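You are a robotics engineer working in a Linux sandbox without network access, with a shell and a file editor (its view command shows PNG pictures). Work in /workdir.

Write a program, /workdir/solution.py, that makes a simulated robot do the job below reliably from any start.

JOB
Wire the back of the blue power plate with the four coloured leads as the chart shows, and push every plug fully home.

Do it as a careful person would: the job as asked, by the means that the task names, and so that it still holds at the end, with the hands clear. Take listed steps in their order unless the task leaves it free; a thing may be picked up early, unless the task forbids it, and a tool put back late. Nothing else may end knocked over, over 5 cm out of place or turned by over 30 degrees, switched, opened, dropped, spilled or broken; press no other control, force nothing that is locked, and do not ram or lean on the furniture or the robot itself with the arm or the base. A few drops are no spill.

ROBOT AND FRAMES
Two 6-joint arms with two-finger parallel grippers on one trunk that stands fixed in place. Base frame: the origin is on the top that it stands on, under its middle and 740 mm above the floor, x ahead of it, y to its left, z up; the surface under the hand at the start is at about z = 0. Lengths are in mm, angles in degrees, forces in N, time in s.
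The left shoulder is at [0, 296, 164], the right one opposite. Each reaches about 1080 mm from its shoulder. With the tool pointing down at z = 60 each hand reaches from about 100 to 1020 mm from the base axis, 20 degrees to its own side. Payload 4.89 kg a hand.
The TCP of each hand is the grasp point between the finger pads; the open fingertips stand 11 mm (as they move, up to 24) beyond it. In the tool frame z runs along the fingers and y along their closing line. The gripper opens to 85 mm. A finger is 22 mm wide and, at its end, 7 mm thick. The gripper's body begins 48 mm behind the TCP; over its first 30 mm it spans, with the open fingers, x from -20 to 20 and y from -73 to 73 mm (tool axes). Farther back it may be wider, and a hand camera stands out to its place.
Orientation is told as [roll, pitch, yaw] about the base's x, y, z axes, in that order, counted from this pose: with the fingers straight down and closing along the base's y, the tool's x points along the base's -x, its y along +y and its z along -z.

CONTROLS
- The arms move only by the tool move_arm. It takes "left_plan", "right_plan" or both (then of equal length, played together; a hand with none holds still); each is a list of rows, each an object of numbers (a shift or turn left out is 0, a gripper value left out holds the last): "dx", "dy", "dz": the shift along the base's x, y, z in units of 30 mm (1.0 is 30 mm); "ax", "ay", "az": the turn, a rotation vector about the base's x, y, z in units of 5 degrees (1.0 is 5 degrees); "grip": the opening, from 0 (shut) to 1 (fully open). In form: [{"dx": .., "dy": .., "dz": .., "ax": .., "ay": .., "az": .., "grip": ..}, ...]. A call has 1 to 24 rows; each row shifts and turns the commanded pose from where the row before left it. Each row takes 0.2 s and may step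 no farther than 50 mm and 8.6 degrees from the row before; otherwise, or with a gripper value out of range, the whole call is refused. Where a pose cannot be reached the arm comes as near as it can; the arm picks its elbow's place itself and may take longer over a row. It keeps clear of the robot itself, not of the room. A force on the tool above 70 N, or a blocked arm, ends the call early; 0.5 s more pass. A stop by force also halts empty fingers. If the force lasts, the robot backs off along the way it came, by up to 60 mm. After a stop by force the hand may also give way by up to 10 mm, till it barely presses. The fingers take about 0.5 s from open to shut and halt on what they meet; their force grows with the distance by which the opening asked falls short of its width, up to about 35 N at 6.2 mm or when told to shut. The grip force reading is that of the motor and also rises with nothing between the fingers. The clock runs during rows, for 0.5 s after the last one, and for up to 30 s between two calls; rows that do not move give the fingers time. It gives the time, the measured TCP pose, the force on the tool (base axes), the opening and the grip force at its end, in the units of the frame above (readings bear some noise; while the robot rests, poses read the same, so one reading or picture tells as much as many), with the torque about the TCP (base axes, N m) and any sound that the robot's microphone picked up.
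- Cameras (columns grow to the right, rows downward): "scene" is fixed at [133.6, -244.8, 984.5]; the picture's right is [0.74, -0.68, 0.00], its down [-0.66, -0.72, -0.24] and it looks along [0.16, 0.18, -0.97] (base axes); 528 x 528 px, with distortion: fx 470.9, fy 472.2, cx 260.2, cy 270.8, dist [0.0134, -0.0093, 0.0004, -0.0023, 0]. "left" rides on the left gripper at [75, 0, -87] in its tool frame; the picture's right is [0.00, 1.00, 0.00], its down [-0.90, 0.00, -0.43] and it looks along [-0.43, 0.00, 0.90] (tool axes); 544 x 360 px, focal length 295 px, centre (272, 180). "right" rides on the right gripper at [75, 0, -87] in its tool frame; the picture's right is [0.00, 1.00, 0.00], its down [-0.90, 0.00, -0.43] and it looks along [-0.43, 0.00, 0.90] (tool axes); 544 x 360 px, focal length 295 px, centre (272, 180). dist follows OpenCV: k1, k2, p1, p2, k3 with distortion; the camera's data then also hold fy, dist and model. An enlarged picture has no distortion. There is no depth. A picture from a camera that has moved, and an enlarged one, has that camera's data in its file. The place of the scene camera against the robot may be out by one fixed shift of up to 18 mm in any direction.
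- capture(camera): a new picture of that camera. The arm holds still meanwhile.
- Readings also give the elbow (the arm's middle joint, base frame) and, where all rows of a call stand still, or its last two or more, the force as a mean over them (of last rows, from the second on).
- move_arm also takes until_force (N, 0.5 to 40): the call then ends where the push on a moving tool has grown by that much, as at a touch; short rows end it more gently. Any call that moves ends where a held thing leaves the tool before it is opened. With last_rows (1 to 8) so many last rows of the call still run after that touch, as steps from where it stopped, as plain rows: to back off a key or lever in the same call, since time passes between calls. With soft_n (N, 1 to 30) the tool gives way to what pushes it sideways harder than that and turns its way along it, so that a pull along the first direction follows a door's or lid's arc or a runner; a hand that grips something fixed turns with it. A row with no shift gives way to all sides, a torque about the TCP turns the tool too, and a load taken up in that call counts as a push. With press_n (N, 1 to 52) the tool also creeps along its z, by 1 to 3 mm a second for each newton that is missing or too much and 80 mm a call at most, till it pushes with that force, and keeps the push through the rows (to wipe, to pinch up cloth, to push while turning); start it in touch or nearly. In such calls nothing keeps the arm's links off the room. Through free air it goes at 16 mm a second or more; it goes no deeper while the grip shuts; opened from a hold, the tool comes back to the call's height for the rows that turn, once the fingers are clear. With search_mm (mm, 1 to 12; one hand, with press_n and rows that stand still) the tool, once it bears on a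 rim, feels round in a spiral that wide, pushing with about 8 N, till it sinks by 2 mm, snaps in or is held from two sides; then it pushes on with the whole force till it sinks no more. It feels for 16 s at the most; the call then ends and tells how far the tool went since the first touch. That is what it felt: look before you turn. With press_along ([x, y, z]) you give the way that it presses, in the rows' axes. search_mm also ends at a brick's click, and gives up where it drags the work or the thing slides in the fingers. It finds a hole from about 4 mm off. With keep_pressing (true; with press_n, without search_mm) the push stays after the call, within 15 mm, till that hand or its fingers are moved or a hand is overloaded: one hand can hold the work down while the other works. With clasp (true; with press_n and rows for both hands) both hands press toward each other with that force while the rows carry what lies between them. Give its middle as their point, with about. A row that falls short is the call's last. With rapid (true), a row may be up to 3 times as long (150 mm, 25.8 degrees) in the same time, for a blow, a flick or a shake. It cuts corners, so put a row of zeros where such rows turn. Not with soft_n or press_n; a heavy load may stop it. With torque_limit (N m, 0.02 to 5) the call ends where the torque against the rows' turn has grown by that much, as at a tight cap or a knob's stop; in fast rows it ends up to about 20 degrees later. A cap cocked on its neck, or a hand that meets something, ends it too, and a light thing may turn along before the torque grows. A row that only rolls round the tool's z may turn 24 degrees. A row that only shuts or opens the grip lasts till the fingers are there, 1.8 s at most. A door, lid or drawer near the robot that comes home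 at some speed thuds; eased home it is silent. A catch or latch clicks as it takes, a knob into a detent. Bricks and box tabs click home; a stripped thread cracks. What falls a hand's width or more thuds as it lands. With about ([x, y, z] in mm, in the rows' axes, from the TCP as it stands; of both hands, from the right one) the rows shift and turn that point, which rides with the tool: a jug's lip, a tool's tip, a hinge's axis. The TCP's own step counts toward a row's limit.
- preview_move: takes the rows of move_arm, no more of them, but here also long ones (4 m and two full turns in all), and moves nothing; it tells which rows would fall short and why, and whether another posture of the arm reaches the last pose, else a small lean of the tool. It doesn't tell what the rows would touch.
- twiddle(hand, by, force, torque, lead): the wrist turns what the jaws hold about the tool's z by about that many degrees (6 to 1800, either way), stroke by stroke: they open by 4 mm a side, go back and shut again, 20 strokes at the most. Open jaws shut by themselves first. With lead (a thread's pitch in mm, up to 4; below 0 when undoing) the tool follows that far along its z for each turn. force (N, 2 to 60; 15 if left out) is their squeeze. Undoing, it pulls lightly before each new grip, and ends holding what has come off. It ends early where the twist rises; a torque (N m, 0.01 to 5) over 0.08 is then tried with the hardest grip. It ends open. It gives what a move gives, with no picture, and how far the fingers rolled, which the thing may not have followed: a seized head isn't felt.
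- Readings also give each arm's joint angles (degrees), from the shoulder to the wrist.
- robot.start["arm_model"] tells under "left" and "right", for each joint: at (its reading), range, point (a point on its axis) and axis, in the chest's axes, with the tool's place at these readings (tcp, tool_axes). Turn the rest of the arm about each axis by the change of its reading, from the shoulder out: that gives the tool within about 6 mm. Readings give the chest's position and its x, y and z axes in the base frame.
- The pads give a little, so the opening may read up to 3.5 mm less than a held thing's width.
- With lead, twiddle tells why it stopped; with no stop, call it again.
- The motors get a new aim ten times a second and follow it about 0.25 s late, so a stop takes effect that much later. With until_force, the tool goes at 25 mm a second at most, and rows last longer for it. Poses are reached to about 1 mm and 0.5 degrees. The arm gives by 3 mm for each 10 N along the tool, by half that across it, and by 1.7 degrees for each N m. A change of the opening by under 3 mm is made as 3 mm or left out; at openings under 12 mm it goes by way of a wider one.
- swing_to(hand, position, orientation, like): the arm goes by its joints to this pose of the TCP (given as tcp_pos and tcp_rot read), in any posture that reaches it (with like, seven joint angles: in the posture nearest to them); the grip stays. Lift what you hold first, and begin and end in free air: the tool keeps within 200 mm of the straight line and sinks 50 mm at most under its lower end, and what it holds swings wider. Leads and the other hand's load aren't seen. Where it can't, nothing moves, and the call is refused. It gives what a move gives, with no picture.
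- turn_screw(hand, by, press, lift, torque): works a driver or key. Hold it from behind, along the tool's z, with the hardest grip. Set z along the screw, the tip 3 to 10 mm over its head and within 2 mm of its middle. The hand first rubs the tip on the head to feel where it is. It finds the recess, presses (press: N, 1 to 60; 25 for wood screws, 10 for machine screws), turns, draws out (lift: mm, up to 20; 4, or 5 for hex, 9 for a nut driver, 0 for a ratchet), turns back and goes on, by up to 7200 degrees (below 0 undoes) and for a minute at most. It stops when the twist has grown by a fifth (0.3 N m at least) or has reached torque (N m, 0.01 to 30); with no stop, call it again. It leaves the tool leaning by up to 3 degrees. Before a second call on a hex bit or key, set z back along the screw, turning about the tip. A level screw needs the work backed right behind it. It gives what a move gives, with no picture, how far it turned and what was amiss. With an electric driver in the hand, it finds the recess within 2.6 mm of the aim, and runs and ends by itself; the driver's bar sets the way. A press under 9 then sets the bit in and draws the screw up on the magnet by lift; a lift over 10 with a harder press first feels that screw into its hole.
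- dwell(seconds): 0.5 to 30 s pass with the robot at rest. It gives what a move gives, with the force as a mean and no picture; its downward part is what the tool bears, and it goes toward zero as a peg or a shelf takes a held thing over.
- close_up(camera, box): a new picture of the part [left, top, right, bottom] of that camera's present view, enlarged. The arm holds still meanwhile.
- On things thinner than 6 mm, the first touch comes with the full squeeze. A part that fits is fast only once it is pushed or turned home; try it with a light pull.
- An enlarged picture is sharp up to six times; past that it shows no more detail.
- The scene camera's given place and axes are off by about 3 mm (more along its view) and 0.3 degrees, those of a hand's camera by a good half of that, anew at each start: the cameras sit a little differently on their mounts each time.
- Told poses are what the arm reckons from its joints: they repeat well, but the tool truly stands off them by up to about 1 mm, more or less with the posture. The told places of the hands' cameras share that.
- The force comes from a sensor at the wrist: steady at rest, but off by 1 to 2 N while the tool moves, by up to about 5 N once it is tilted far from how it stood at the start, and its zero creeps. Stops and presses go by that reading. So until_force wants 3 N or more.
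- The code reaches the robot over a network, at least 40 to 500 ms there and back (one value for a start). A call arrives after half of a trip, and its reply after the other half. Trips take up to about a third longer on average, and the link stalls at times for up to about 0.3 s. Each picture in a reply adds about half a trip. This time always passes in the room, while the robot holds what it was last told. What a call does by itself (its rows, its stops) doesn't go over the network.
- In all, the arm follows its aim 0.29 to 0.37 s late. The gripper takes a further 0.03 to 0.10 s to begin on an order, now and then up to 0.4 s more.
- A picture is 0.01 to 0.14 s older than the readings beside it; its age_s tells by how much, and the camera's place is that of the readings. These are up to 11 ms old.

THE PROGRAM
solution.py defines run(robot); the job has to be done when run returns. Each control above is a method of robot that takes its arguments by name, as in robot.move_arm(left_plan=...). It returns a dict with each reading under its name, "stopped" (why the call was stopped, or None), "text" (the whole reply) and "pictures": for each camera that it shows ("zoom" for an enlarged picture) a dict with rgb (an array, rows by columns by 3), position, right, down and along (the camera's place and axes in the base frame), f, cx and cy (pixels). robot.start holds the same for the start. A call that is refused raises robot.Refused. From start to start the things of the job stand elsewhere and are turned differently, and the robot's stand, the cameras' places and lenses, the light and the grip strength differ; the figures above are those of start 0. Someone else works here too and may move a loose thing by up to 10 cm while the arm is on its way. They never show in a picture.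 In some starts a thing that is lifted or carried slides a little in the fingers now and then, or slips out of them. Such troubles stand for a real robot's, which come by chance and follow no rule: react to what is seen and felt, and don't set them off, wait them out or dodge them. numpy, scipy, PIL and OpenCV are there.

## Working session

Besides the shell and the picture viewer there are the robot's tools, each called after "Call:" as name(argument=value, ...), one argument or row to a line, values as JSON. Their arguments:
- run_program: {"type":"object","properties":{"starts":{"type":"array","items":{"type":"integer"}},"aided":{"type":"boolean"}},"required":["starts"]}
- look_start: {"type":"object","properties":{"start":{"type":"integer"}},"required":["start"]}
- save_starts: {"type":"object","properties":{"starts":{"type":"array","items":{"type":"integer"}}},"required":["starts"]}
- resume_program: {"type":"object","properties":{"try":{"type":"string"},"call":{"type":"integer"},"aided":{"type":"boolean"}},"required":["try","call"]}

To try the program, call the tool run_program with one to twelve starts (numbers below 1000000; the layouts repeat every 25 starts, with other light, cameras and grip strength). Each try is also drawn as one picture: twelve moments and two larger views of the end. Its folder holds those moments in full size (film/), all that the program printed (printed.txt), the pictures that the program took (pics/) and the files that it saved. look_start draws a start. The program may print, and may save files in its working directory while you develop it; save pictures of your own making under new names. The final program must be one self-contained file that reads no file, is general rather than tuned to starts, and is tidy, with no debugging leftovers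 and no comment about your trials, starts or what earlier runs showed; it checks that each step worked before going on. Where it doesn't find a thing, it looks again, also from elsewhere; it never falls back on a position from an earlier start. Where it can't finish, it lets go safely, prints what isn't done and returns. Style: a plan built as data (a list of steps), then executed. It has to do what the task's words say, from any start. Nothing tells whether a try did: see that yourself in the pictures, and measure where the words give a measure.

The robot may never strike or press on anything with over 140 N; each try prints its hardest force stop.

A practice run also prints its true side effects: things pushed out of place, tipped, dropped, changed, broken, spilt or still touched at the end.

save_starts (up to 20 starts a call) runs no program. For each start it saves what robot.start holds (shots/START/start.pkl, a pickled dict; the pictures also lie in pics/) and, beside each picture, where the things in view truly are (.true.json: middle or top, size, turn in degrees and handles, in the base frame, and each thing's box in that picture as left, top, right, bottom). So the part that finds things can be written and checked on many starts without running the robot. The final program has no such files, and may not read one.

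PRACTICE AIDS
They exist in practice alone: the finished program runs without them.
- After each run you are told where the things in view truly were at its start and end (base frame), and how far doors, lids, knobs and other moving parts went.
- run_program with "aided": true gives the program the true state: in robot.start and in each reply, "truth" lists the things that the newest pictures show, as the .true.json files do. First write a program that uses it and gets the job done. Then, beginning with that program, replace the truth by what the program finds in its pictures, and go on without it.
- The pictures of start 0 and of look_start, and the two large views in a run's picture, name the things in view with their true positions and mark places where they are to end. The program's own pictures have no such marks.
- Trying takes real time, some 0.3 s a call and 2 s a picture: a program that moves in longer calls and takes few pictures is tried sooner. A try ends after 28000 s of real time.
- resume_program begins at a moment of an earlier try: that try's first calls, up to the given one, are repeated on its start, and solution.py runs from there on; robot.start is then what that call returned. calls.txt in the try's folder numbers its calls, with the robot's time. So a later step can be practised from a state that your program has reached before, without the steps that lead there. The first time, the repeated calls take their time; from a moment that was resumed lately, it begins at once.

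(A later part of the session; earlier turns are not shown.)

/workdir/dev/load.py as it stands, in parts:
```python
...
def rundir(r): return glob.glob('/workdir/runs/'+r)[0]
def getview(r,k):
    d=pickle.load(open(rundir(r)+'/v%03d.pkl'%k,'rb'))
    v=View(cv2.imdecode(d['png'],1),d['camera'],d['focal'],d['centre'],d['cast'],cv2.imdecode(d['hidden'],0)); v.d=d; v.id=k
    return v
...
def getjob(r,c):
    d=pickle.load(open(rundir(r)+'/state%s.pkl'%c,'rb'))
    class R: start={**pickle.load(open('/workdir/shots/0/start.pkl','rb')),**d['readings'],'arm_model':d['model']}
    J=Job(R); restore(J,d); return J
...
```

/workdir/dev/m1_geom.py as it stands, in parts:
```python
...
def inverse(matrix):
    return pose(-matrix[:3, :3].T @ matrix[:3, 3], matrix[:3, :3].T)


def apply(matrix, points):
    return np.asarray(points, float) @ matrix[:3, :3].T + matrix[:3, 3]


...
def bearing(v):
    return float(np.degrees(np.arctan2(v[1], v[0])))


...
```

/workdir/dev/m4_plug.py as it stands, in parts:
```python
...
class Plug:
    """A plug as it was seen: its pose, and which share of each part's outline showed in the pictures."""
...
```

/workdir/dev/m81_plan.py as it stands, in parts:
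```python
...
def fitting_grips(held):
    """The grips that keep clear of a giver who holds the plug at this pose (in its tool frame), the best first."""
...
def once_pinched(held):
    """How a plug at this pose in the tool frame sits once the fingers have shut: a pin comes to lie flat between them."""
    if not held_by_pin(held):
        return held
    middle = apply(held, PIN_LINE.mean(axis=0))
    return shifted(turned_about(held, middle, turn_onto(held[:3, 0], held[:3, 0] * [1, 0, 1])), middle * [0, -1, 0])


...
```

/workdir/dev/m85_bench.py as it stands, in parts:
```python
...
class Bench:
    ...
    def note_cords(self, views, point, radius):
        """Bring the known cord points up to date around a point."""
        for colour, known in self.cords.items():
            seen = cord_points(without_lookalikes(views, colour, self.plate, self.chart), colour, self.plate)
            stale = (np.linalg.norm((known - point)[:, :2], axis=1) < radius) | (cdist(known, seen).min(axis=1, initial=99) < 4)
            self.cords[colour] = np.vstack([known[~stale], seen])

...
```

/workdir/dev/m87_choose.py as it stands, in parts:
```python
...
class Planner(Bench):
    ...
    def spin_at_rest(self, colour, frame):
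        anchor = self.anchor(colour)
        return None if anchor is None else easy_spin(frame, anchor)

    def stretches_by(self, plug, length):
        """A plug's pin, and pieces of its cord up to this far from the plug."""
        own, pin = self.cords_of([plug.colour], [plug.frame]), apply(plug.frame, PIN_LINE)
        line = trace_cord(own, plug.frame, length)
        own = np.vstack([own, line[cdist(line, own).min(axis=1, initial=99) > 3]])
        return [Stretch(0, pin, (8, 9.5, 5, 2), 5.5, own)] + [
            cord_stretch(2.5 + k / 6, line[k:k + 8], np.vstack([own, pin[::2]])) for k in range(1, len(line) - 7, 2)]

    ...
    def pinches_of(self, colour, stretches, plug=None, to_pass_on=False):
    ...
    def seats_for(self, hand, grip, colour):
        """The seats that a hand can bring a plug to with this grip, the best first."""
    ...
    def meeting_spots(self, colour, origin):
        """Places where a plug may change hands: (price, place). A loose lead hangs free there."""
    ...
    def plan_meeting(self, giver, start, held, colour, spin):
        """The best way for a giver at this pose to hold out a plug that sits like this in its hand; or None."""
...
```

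View /workdir/v/a.png

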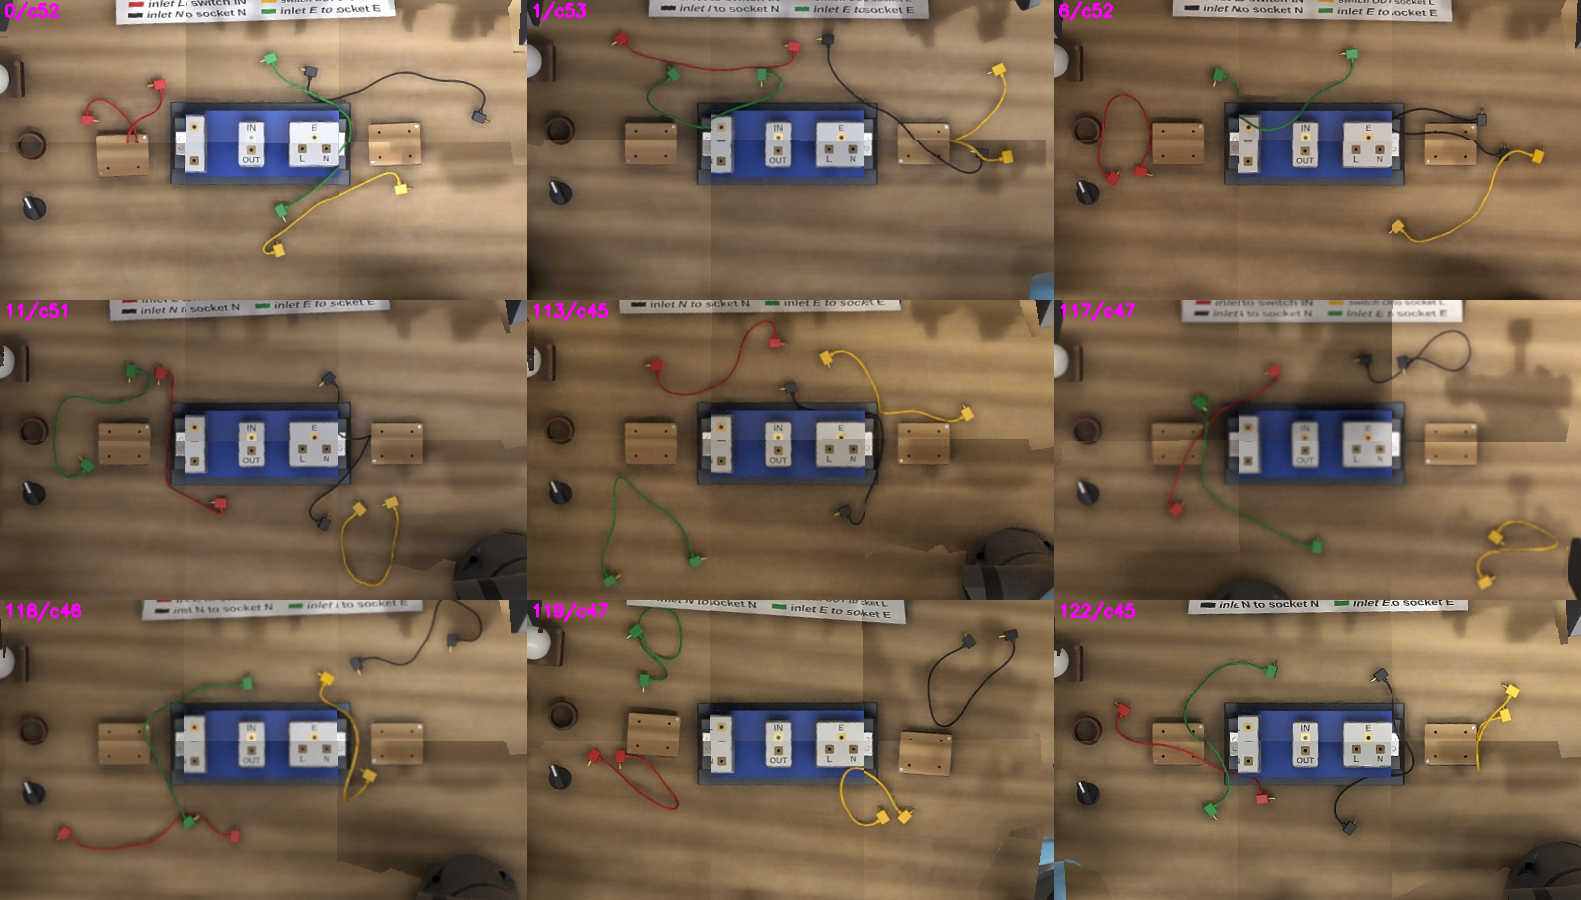

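```bash
cd /workdir/dev && cat > q.py <<'E'
import load
from load import *
r='021_start110'
for c,k in ((1311,477),(1345,490)):
    J=getjob(r,c); P=pickle.load(open(rundir(r)+'/plugs.pkl','rb'))
    title,ids,colour,frame,sh=[p for p in P if k in p[1]][0]
    plug=Plug(colour,frame,sh); J.note_cords([getview(r,i) for i in ids],frame[:3,3],80); J.spots[colour]=[plug.position]
    print('bases',[apply(inverse(J.plate),h.arm.base).round() for h in J.hands])
    print([(round(p,1),apply(inverse(J.plate),s).round()[:2].tolist()) for p,s in J.meeting_spots(colour,plug.position)])
    cp=load.carry_path
    def spy(room,hand,start,end,*a):
        o=cp(room,hand,start,end,*a); print('   path',hand.name,apply(inverse(J.plate),end[:3,3]).round(),o is not None); return o
    load.carry_path=spy
    for pinch in J.pinches_of(colour,J.stretches_by(plug,65),plug,True):
        held=once_pinched(inverse(pinch.tcp)@frame)
        print(pinch.hand.name,round(pinch.price,1),[(round(bearing(g.tool[:,2])),[round(s.price,1) for s in J.seats_for(pinch.hand.partner,g,colour)[:2]]) for g in itertools.islice(fitting_grips(held),4)])
        m=J.plan_meeting(pinch.hand,pinch.tcp,held,colour,J.spin_at_rest(colour,frame)); print('  ->',m and m.price)
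    load.carry_path=cp
E
python3 q.py; sed -n 176,372p m5_hand.py
```

```text
bases [array([-843., -321.,  163.]), array([  -7., -235.,  164.])]
[(3.1, [-0.0, -110.0]), (3.3, [100.0, -110.0]), (3.4, [-100.0, -110.0]), (3.6, [50.0, -55.0]), (3.6, [-50.0, -55.0]), (3.8, [200.0, -110.0]), (3.9, [150.0, -55.0]), (4.1, [0.0, -0.0]), (4.2, [-150.0, -55.0]), (4.3, [100.0, 0.0])]
right 1.7 [(0, [np.float64(1.6), np.float64(1.7)]), (0, [np.float64(2.0), np.float64(2.3)]), (-15, [np.float64(4.1), np.float64(6.9)]), (-15, [np.float64(2.5), np.float64(2.7)])]
  -> None
right 0.7 [(0, [np.float64(1.6), np.float64(1.7)]), (0, [np.float64(2.0), np.float64(2.3)]), (-15, [np.float64(4.1), np.float64(6.9)]), (-15, [np.float64(2.5), np.float64(2.7)])]
  -> None
bases [array([-843., -321.,  163.]), array([  -7., -235.,  164.])]
[(3.3, [-0.0, -110.0]), (3.5, [100.0, -110.0]), (3.5, [-100.0, -110.0]), (3.7, [-50.0, -55.0]), (3.7, [50.0, -55.0]), (4.0, [200.0, -110.0]), (4.1, [150.0, -55.0]), (4.3, [0.0, -0.0]), (4.3, [-150.0, -55.0]), (4.4, [100.0, 0.0])]
right 2.1 [(0, [np.float64(1.6), np.float64(1.7)]), (0, [np.float64(2.0), np.float64(2.3)]), (-15, [np.float64(4.1), np.float64(6.9)]), (-15, [np.float64(2.5), np.float64(2.7)])]
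  -> None
right 1.1 [(0, [np.float64(1.6), np.float64(1.7)]), (0, [np.float64(2.0), np.float64(2.3)]), (-15, [np.float64(4.1), np.float64(6.9)]), (-15, [np.float64(2.5), np.float64(2.7)])]
  -> None
            view.paint(view.hidden, apply(self.tcp, box_corners(low - 0.7, high + 0.7) * [1, side, 1]))
        trace_view(self, view, shot)  #D
        return view


# ---------------------------------------------------------------- keeping clear

TALL, LOW = 275.0, 85.0         # heights allowed for standing sheets and for other things on the bench
CRUISE = 150.0                  # the least height at which a hand goes from place to place
SIDE_LIMIT = 670.0              # the arms stay to the right of this y
REST_JOINTS = {"left": (-22, 8, 70, 78, 90, -22), "right": (-80, 8, 70, 78, 90, -50)}
TRUNK = np.array([(0, 0, 20, 52), (0, 0, 60, 52), (35, 0, 100, 38), (-60, 0, 100, 45)]
                 + [(14 - 0.21 * z, 0, z, 30) for z in range(120, 1000, 40)], float)


def arm_spheres(arm, joints):
    """Spheres (x, y, z, radius) around an arm: its shoulder, its long links, its wrist and its hand."""
    tcp, (base, shoulder, elbow, forearm, wrist, knuckle, centre) = arm.links(joints)
    inward, link = unit(shoulder - base), unit(centre - knuckle)

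    def tube(start, end, radius, count):
        return np.column_stack([start + np.outer(np.arange(count) / (count - 1), end - start), np.full(count, radius)])

    hand = np.array([(0, 0, 5, 25), (0, 35, -55, 38), (0, -35, -55, 38), (-10, 0, -105, 48), (79, 0, -100, 30)], float)
    hand[:, :3] = apply(tcp, hand[:, :3])
    return (np.vstack([tube(base - 130 * UP, base + 10 * UP, 68, 4), tube(base + 50 * inward, shoulder + 10 * inward, 64, 3)]),
            np.vstack([tube(shoulder, elbow, 52, 10)[2:], tube(elbow + 10 * inward, forearm, 62, 4), tube(forearm, wrist, 42, 10)[:-2]]),
            np.vstack([tube(forearm, wrist, 42, 10)[-2:], tube(wrist - 15 * inward, knuckle, 43, 5),
                       tube(knuckle - 15 * link, centre, 43, 4), tube(centre - 15 * tcp[:3, 2], centre + 100 * tcp[:3, 2], 43, 4)]),
            hand)


Stance = namedtuple("Stance", "tcp opening shoulder links wrist palm")


def stance(hand, tcp, opening):
    return Stance(tcp, opening, *arm_spheres(hand.arm, hand.arm.joints(tcp)))


def sphere_gap(these, those):
    return (cdist(these[:, :3], those[:, :3]) - these[:, 3:] - those[:, 3]).min()


class Room:
    """The heights of the things on the bench, and the ways around them for the hand at work."""

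    CELL, CORNER = 2.0, np.array([-400.0, -1300.0])

    def __init__(self, hands):
        self.cells = lattice(self.CORNER[0] + self.CELL * np.arange(750), self.CORNER[1] + self.CELL * np.arange(1100), [0])[:, :, 0]
        self.ground = np.where(self.cells[..., 0] > 380, TALL, LOW)
        self.bench = self.ground
        self.rests, self.stances = {}, {}
        for hand in hands:
            self.set_rest(hand, REST_JOINTS[hand.name][0])

    def set_rest(self, hand, swing):
        """Have a hand rest with its arm swung this far round."""
        self.rests[hand] = hand.arm.links((swing, *REST_JOINTS[hand.name][1:]))[0]
        self.stances[hand] = stance(hand, self.rests[hand], OPEN)

    @contextlib.contextmanager
    def standing(self, hand, tcp, opening):
        """Reckon with a hand at this pose, not at rest, while its partner moves."""
        before, self.stances[hand] = self.stances[hand], stance(hand, tcp, opening)
        try:
            yield
        finally:
            self.stances[hand] = before

    def height(self, points, heights=None):
        index = np.rint((np.asarray(points)[..., :2] - self.CORNER) / self.CELL).astype(int)
        index = np.clip(index, 0, np.array(self.ground.shape) - 1)
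        return (self.ground if heights is None else heights)[index[..., 0], index[..., 1]]

    def add_box(self, frame, low, high):
        corners = apply(frame, box_corners(low, high))
        outline = cv2.convexHull(np.rint(8 * (corners[:, 1::-1] - self.CORNER[::-1]) / self.CELL).astype(np.int32))
        inside = cv2.fillConvexPoly(np.zeros(self.ground.shape, np.uint8), outline, 1, shift=3) > 0
        self.ground[inside] = np.maximum(self.ground[inside], corners[:, 2].max())

    def set_bench(self, heights, boxes):
        """Set what stays where it is: a map of heights, and boxes on top of it."""
        self.bench = heights
        self.set_things(boxes)
        self.bench = self.ground

    def without_patch(self, point):
        """The map of what stays, less the small patch of it, if any, that covers this point."""
        patches = cv2.connectedComponents((self.bench > 0).astype(np.uint8))[1]
        patch = patches == self.height(point, patches)
        return np.where(patch, 0, self.bench) if patch.sum() * self.CELL ** 2 < 7000 else self.bench

    def set_things(self, boxes):
        """Replace the loose things on the bench by these boxes."""
        self.ground = self.bench.copy()
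        for box in boxes:
            self.add_box(*box)

    def margins(self, hand, joints, tcp, opening, berth):
        """By how much (mm or degrees) a posture keeps each of its limits. berth is the gap due to the other hand."""
        skin, limits, other = apply(tcp, hand_skin(round(opening))), hand.arm.limits, self.stances[hand.partner]
        yield min((joints - limits[:, 0]).min() - 6, (limits[:, 1] - joints).min() - 6,
                  joints[2] - 22, 155 - joints[2], 68 - abs(joints[4] - 90))
        yield max(-9.0, (skin[:, 2] - self.height(skin)).min())
        shoulder, links, wrist, palm = arm_spheres(hand.arm, joints)
        moving, whole = np.vstack([links, wrist]), np.vstack([links, wrist, palm])
        shell = (moving[:, None, :3] + (moving[:, None, 3:] + 20) * BALL).reshape(-1, 3)
        yield (shell[:, 2] - self.height(shell)).min()
        yield SIDE_LIMIT - max(shell[:, 1].max(), palm[:, 1].max() + 40)
        yield min(sphere_gap(palm, np.vstack([shoulder, links])), sphere_gap(wrist, np.vstack([shoulder, links[:8]]))) - 10
        yield min(sphere_gap(palm, other.wrist), sphere_gap(wrist, np.vstack([other.wrist, other.palm]))) - 40
        yield gap_to_hand(other.tcp, other.opening, skin) - berth if sphere_gap(palm, other.palm) < 80 else 0
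        yield min(sphere_gap(whole, TRUNK) - 25, sphere_gap(whole, np.vstack([other.shoulder, other.links])) - 60,
                  sphere_gap(links, np.vstack([other.wrist, other.palm])) - 60)

    def strain(self, hand, tcp, opening, berth=25):
        """A price for a pose that grows as the arm nears its limits; infinite if it cannot stand there clear of everything."""
        joints = hand.arm.joints(tcp)
        for margin in [-1] if joints is None else self.margins(hand, joints, tcp, opening, berth):
            if margin < 0:
                return np.inf
        return 2 * (ramp(joints[2], 138, 155) + ramp(joints[2], 45, 22) + ramp(abs(joints[4] - 90), 48, 68)
                    + ramp(abs(joints[5]), 145, 170) + ramp(abs(joints[3] - 90), 70, 130) + ramp(margin, 70, 0))

    def passable(self, hand, path, opening, berth=25):
        """Whether a path is clear. If it begins too close to something, it must not come any closer."""
        last = hand.arm.joints(path[0])
        if last is None:
            return False
        least = [0 if margin >= 0 else margin - 0.5 for margin in self.margins(hand, last, path[0], opening, berth)]
        for step in subdivide(path, 22, 7):
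            joints = hand.arm.joints(step)
            if joints is None or np.abs(joints - last).max() > 40:
                return False
            for k, margin in enumerate(self.margins(hand, joints, step, opening, berth)):
                if margin < least[k]:
                    return False
                least[k] = min(0, max(least[k], margin - 0.5))
            last = joints
        return True

    def body(self, hand, joints):
        """Spheres around the trunk and the arms, as far as they can block the view of a hand's camera."""
        other = self.stances[hand.partner]
        return np.vstack([TRUNK, other.shoulder, other.links, other.wrist, *arm_spheres(hand.arm, joints)[:3]])

    def in_sight(self, hand, joints, eye, point):
        spheres = self.body(hand, joints)
        line = point + np.outer(np.linspace(0.15, 1, 30), eye - point)
        return bool(np.all(gap_to_segment(spheres[:, :3], eye, point) > spheres[:, 3] + 18) and np.all(line[:, 2] > self.height(line)))

    def exits(self, hand, tcp, opening):
        """Clear ways from a pose up to where the hand is over all cords."""
        for back, part, level in itertools.product((0, 70), (0, 1, 0.5), (CRUISE, 260, 380, 125)):
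            out = tcp @ pose(-back * UP)
            high = raised(out, level)
            way = [tcp, out, raised(out, min(110, out[2, 3] + 50)), blend(high, upright(high), part)]
            if self.passable(hand, way, opening):
                yield way

    def swing(self, hand, start, end, opening):
        """The poses on a clear way over all cords with the joints turning evenly; empty if there is none."""
        path = joint_path(hand.arm, start, end)
        return path if path and min(tcp[2, 3] for tcp in path) > 120 and self.passable(hand, [start] + path, opening) else []

    def route(self, hand, start, end, opening):
        """A clear path between two poses, or None. If no direct one works, ways are grown from both ends till two meet."""
        exits = [self.exits(hand, tcp, opening) for tcp in (start, end)]
        trees, dice = ([], []), np.random.default_rng(0)
        for side in (0, 1) * 200:
            way = next(exits[side], None)
            if way is None and trees[side]:
                way = trees[side][dice.integers(len(trees[side]))]
                tcp = hand.arm.links(hand.arm.joints(way[-1]) + dice.normal(0, (18, 10, 10, 20, 20, 30)))[0]
                leg = self.swing(hand, way[-1], shifted(tcp, 90 * UP), opening)
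                way = way + leg if leg else None
            if way is not None:
                trees[side].append(way)
                for other in sorted(trees[1 - side], key=lambda other: distance(*map(hand.arm.joints, (way[-1], other[-1]))))[:2]:
                    leg = self.swing(hand, way[-1], other[-1], opening)
                    if leg:
                        return without_repeats((way + leg + other[::-1])[::-1 if side else 1])
        return None


def joint_path(arm, start, end):
    """Poses from one pose to another with the joints turning evenly; empty if one is out of reach."""
    first, last = arm.joints(start), arm.joints(end)
    if first is None or last is None:
        return []
    count = 1 + int(np.abs(last - first).max() / 14)
    return [arm.links(first + (last - first) * (k + 1) / count)[0] for k in range(count)]


def without_repeats(path):
    return [end for start, end in zip(path, path[1:]) if not np.allclose(start, end, atol=1e-3)] or path[-1:]
```

```bash
cd /workdir/dev && for r in 017_start0 017_start1 018_start6; do python3 lg.py $r 2>&1 | grep -E "RED|GREEN|start" | cut -c1-330; done; sed -n 40,85p m6_plate.py; cat m3_view.py | sed -n 1,45p
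```

```text
017_start0 
c395 CONNECT RED PLUG 1: ex140:0.81(-260,36,6) ex143:0.83(-153,88,5) {L p0.0 [-153 88] PIN21 t1 m3.7 [-100 55] s0} o3.8 s0 inletL75 ins(1,-0,3) pr-0.2 
c454 CONNECT RED PLUG 2: ex158:0.70(-152,19,9)~ {L p3.9 [-153 19] cord18 t0 m3.4 [-50 55] s-15} o2.1 !c489 NO ROUTE right [286.21 -931.12 424.38] [354.21 -25.26 246.36] held162:0.65[12,0,1,170,56,-2] s15 switchIN-45 ih165:0.49[0,0,0,0,0,0] ins(2,3,6) ins(2,2,2) pr-0.5 
c520 CONNECT GREEN PLUG 1: ex176:0.77(30,-100,5) ex179:0.84(27,110,6) {L p0.0 [30 -100] PIN21 t0 m3.1 [-50 -55] s-15} o3.8 bp183:0.85[0,2,0,-1,0,-1] s-15 socketE75 !c568 NO ROUTE left [254.51 -79.2 183.42] [613.26 498.97 424.29] !c568 laid right [-53. -39. 167.] 11.9 !c570 the other hand is in the way 
c570 CONNECT GREEN PLUG 1: ex193:0.83(27,112,6) ex196:0.83(-36,-55,37)~ {R p0.0 [28 113] PIN21 t0 m4.0 [-100 0] s0} o3.8 s0 socketE75 ih201:0.53[0,0,0,0,0,0] ins(-0,0,1)S pr0.3 
c633 CONNECT GREEN PLUG 2: ex211:0.75(-22,-71,10)~ {R p1.5 [-22 -71] PIN23 t14 o14 m5.0 [-100 0] s0} o3.8 s0 inletE45 ih216:0.53[-1,0,0,0,0,0] ins(0,0,1)S pr0.6 
017_start1 
c318 CONNECT RED PLUG 1: ex108:0.72(10,145,5) ex111:0.66(-248,157,5) {R p0.0 [-249 157] PIN21 t2 m4.5 [-100 55] s0} o4.0 s0 inletL105 <c366  85.2 right hand out of reach, approached as far as the arm can: row 4 (row 4: the arm would meet the other arm> <c367  85.2 right hand out of reach, approached as far as the arm can: row 1 
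c371 CONNECT RED PLUG 1: ex125:0.65(-186,-12,22)~ ex128:0.73(3,163,5) {L p1.4 [3 163] PIN21 t15 o14 m3.5 [50 110] s0} o4.0 bp132:0.86[-1,3,-1,2,2,-1] s0 inletL75 ih133:0.50[1,0,1,0,0,0] ins(-1,-1,1)S pr-0.3 
c433 CONNECT RED PLUG 2: ex143:0.66(-150,-7,9)~ {R p5.0 [-150 -7] cord24 t9 m8.2 [-100 55] s0} o1.2 held147:0.78[8,4,-6,26,-48,8] held150:0.72[-1,0,4,-2,5,1] s-15 switchIN135 ins(1,1,3)S pr-0.4 
c498 CONNECT GREEN PLUG 1: ex163:0.73(-34,101,5) ex166:0.67(-171,104,6) {L p0.0 [-172 104] PIN21 t0 m4.3 [-100 55] s0} o4.0 s0 inletE135 ih171:0.47[1,0,0,0,0,0] ins(0,-0,5)S pr-0.6 
c558 CONNECT GREEN PLUG 2: ex181:0.68(-46,102,5) {L p6.0 [-46 103] PIN21 t19 o14 m8.1 [0 110] s-15} o4.0 s-15 socketE30 ins(1,-1,3) pr0.2 
018_start6 
c382 RED1: ex131:0.85(-301,-52,6) ex134:0.88(-260,-42,6) {L p6.4 [-302 -53] cord22 t15 o14 m5.9 [-50 55] s15} o2.3 held138:0.54[-22,17,-6,-140,-52,92] !c430 laid left [-60. -125. 40.] 2.3 !c432 the plug cannot be handed over 
c432 RED1: ex150:0.76(-60,-163,11)~ ex153:0.84(-217,-51,7) {L p3.3 [-217 -52] cord37 t5 m4.1 [-150 0] s0} o1.9 held157:0.92[4,0,2,-11,77,0] held160:0.86[-1,1,-5,10,73,5] held163:0.78[0,0,-3,4,-117,-3] !c492 laid left [40. -170. 40.] 1.9 !c494 the plug cannot be handed over 
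c494 RED1: ex175:0.82(-53,-109,6) ex178:0.92(9,-150,7)~ {R p0.1 [-54 -109] PIN22 t3 m3.8 [-50 -55] s0} o4.2 s0o12.5 switchIN75 ih183:0.54[0,0,0,0,0,0] ins(-1,-2,2)S pr-0.0 
c553 RED2: ex193:0.83(-2,-100,9)~ {L p4.6 [-2 -100] cord17 t20 m4.8 [-50 55] s0} o1.9 held197:0.86[0,0,-4,3,25,-3] s0 inletL75 ih200:0.54[0,0,0,0,0,0] ins(1,-0,0)S pr-0.2 
c612 GREEN1: ex210:0.81(-147,107,6) ex213:0.83(55,135,7) {L p0.2 [55 135] PIN22 t0 m3.5 [100 110] s0} o4.2 s0o12.5 socketE75 ih218:0.52[0,0,0,0,0,0] ins(2,-1,-0)S pr-0.0 
c672 GREEN2: ex228:0.81(-132,108,6) {L p4.6 [-133 108] PIN22 t15 o14 m4.5 [-150 55] s0} <c702 rce': 7 14.1  3 : changed> o0.0(dz5) !c705 the fingers did not close on the cord 
c705 GREEN2: ex241:0.83(-131,110,6) {L p5.9 [-132 110] PIN22 t15 o14 m4.7 [-150 55] s0} o4.2 s0o12.5 inletE45 ih246:0.53[0,0,0,0,0,0] ins(-0,1,-5)S pr-0.1 
    match, axis = brass_match(view, pose(middle), 180, 1.0, False)
    peaks = np.argwhere((match > 0.5) & (match == ndimage.maximum_filter(match, 15)))
    peaks = middle[:2] + axis[peaks[np.argsort(-match[tuple(peaks.T)])[:24]]]
    best, plate = 4.0, None
    for (a, b), (c, d) in itertools.product(itertools.permutations(peaks[:12], 2), itertools.combinations(HOLES[:, :2], 2)):
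        if distance(c, d) > 60 and abs(distance(a, b) - distance(c, d)) < 4:
            axes = turn(UP * (bearing(b - a) - bearing(d - c)))
            frame = pose([*((a + b) / 2 - axes[:2, :2] @ (c + d) / 2), 0], axes)
            hits = ramp(cdist(apply(frame, HOLES)[:, :2], peaks).min(axis=1), 6, 1).sum()
            if hits > best:
                best, plate = hits, frame
    return plate


def terminal_pixel(view, plate, hole, radius=7):
    """Where a bare terminal shows in a view, or None if it is covered or out of sight."""
    frame = plate @ pose(hole)
    if not view.shows(apply(frame, box_corners((-8, -8, 0), (8, 8, 0)))).all():
        return None
    match, axis = brass_match(view, frame, radius, 0.25, True)
    if match.max() < 0.8:
        return None
    i, j = ndimage.center_of_mass(np.maximum(0, match - match.max() + 0.04))
    return view.project(apply(frame, [axis[0] + 0.25 * i, axis[0] + 0.25 * j, 0]))


def calibrate(views, plate):
    """The plate's frame and how the camera truly sits on its mount, from the terminals seen from several sides."""
    seen = [(k, hole, terminal_pixel(view, plate, hole, 15)) for k, view in enumerate(views) for hole in HOLES]
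    seen = [sighting for sighting in seen if sighting[2] is not None]
    if len(seen) < 8:
        raise Setback("too few terminals show")
    spread = np.concatenate([[2.5] * 3, [0.25] * 3, [30, 30, 0.7, 0.1, 0.1, 10], [0.35] * (3 * len(views))])

    def unpack(x):
        return pose(x[:3], turn(x[3:6])), plate @ pose(x[6:9], turn(x[9:12])), x[12:].reshape(-1, 3)

    def errors(x):
        trim, frame, slides = unpack(x)
        back = [view.camera @ inverse(trim) @ inverse(view.camera) @ frame for view in views]
        misses = np.array([views[k].project(apply(back[k], hole) + slides[k]) - pixel for k, hole, pixel in seen]) / 0.25
        return np.concatenate([(misses / (1 + misses ** 2 / 9) ** 0.25).ravel(), x / spread])

    result = least_squares(errors, np.zeros(len(spread)), x_scale=spread)
    note("calibration", len(seen), result.x, "rms", 0.25 * np.std(result.fun[:2 * len(seen)]))  #D
    return unpack(result.x)[:2]

# ---------------------------------------------------------------- pictures

WOOD_CHROMA = np.array([0.175, 0.29])       # log(R/G), log(G/B) of the bench in neutral light


def disk(radius):
    size = 2 * max(1, int(round(radius))) + 1
    return cv2.getStructuringElement(cv2.MORPH_ELLIPSE, (size, size))


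def chroma_of(rgb):
    level = np.log(rgb.astype(np.float32) + 4)
    return np.dstack([level[..., 0] - level[..., 1], level[..., 1] - level[..., 2]])


class View:
    """A picture with the pose of its camera (axes: right, down, along) and its colour cast."""

    def __init__(self, rgb, camera, focal, centre, cast=(0.0, 0.0), hidden=None):
        self.rgb, self.camera, self.focal, self.cast = rgb, camera, focal, np.array(cast, np.float32)
        self.centre = np.array(centre, float)
        self.hidden = np.zeros(rgb.shape[:2], np.uint8) if hidden is None else hidden

    def project(self, points):
        local = (np.asarray(points, float) - self.camera[:3, 3]) @ self.camera[:3, :3]
        return self.centre + self.focal * local[..., :2] / np.maximum(local[..., 2:], 5.0)

    def rays(self, pixels):
        local = (np.asarray(pixels, float) - self.centre) / self.focal
        return unit(local @ self.camera[:3, :2].T + self.camera[:3, 2])

    def on_level(self, pixels, height):
        rays = self.rays(pixels)
        return self.camera[:3, 3] + rays * (height - self.camera[2, 3]) / np.minimum(rays[..., 2:], -1e-3)

    def scale(self, point):
        """Pixels per mm at this point."""
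        return self.focal / max(5.0, float((point - self.camera[:3, 3]) @ self.camera[:3, 2]))

    def sample(self, image, pixels, outside=0.0):
        grid = np.asarray(pixels, np.float32)
        values = cv2.remap(image.astype(np.float32, copy=False), grid.reshape(len(grid), -1, 2), None,
                           cv2.INTER_LINEAR, borderValue=(outside,) * 3)
        return values.reshape(grid.shape[:-1] + image.shape[2:])
```

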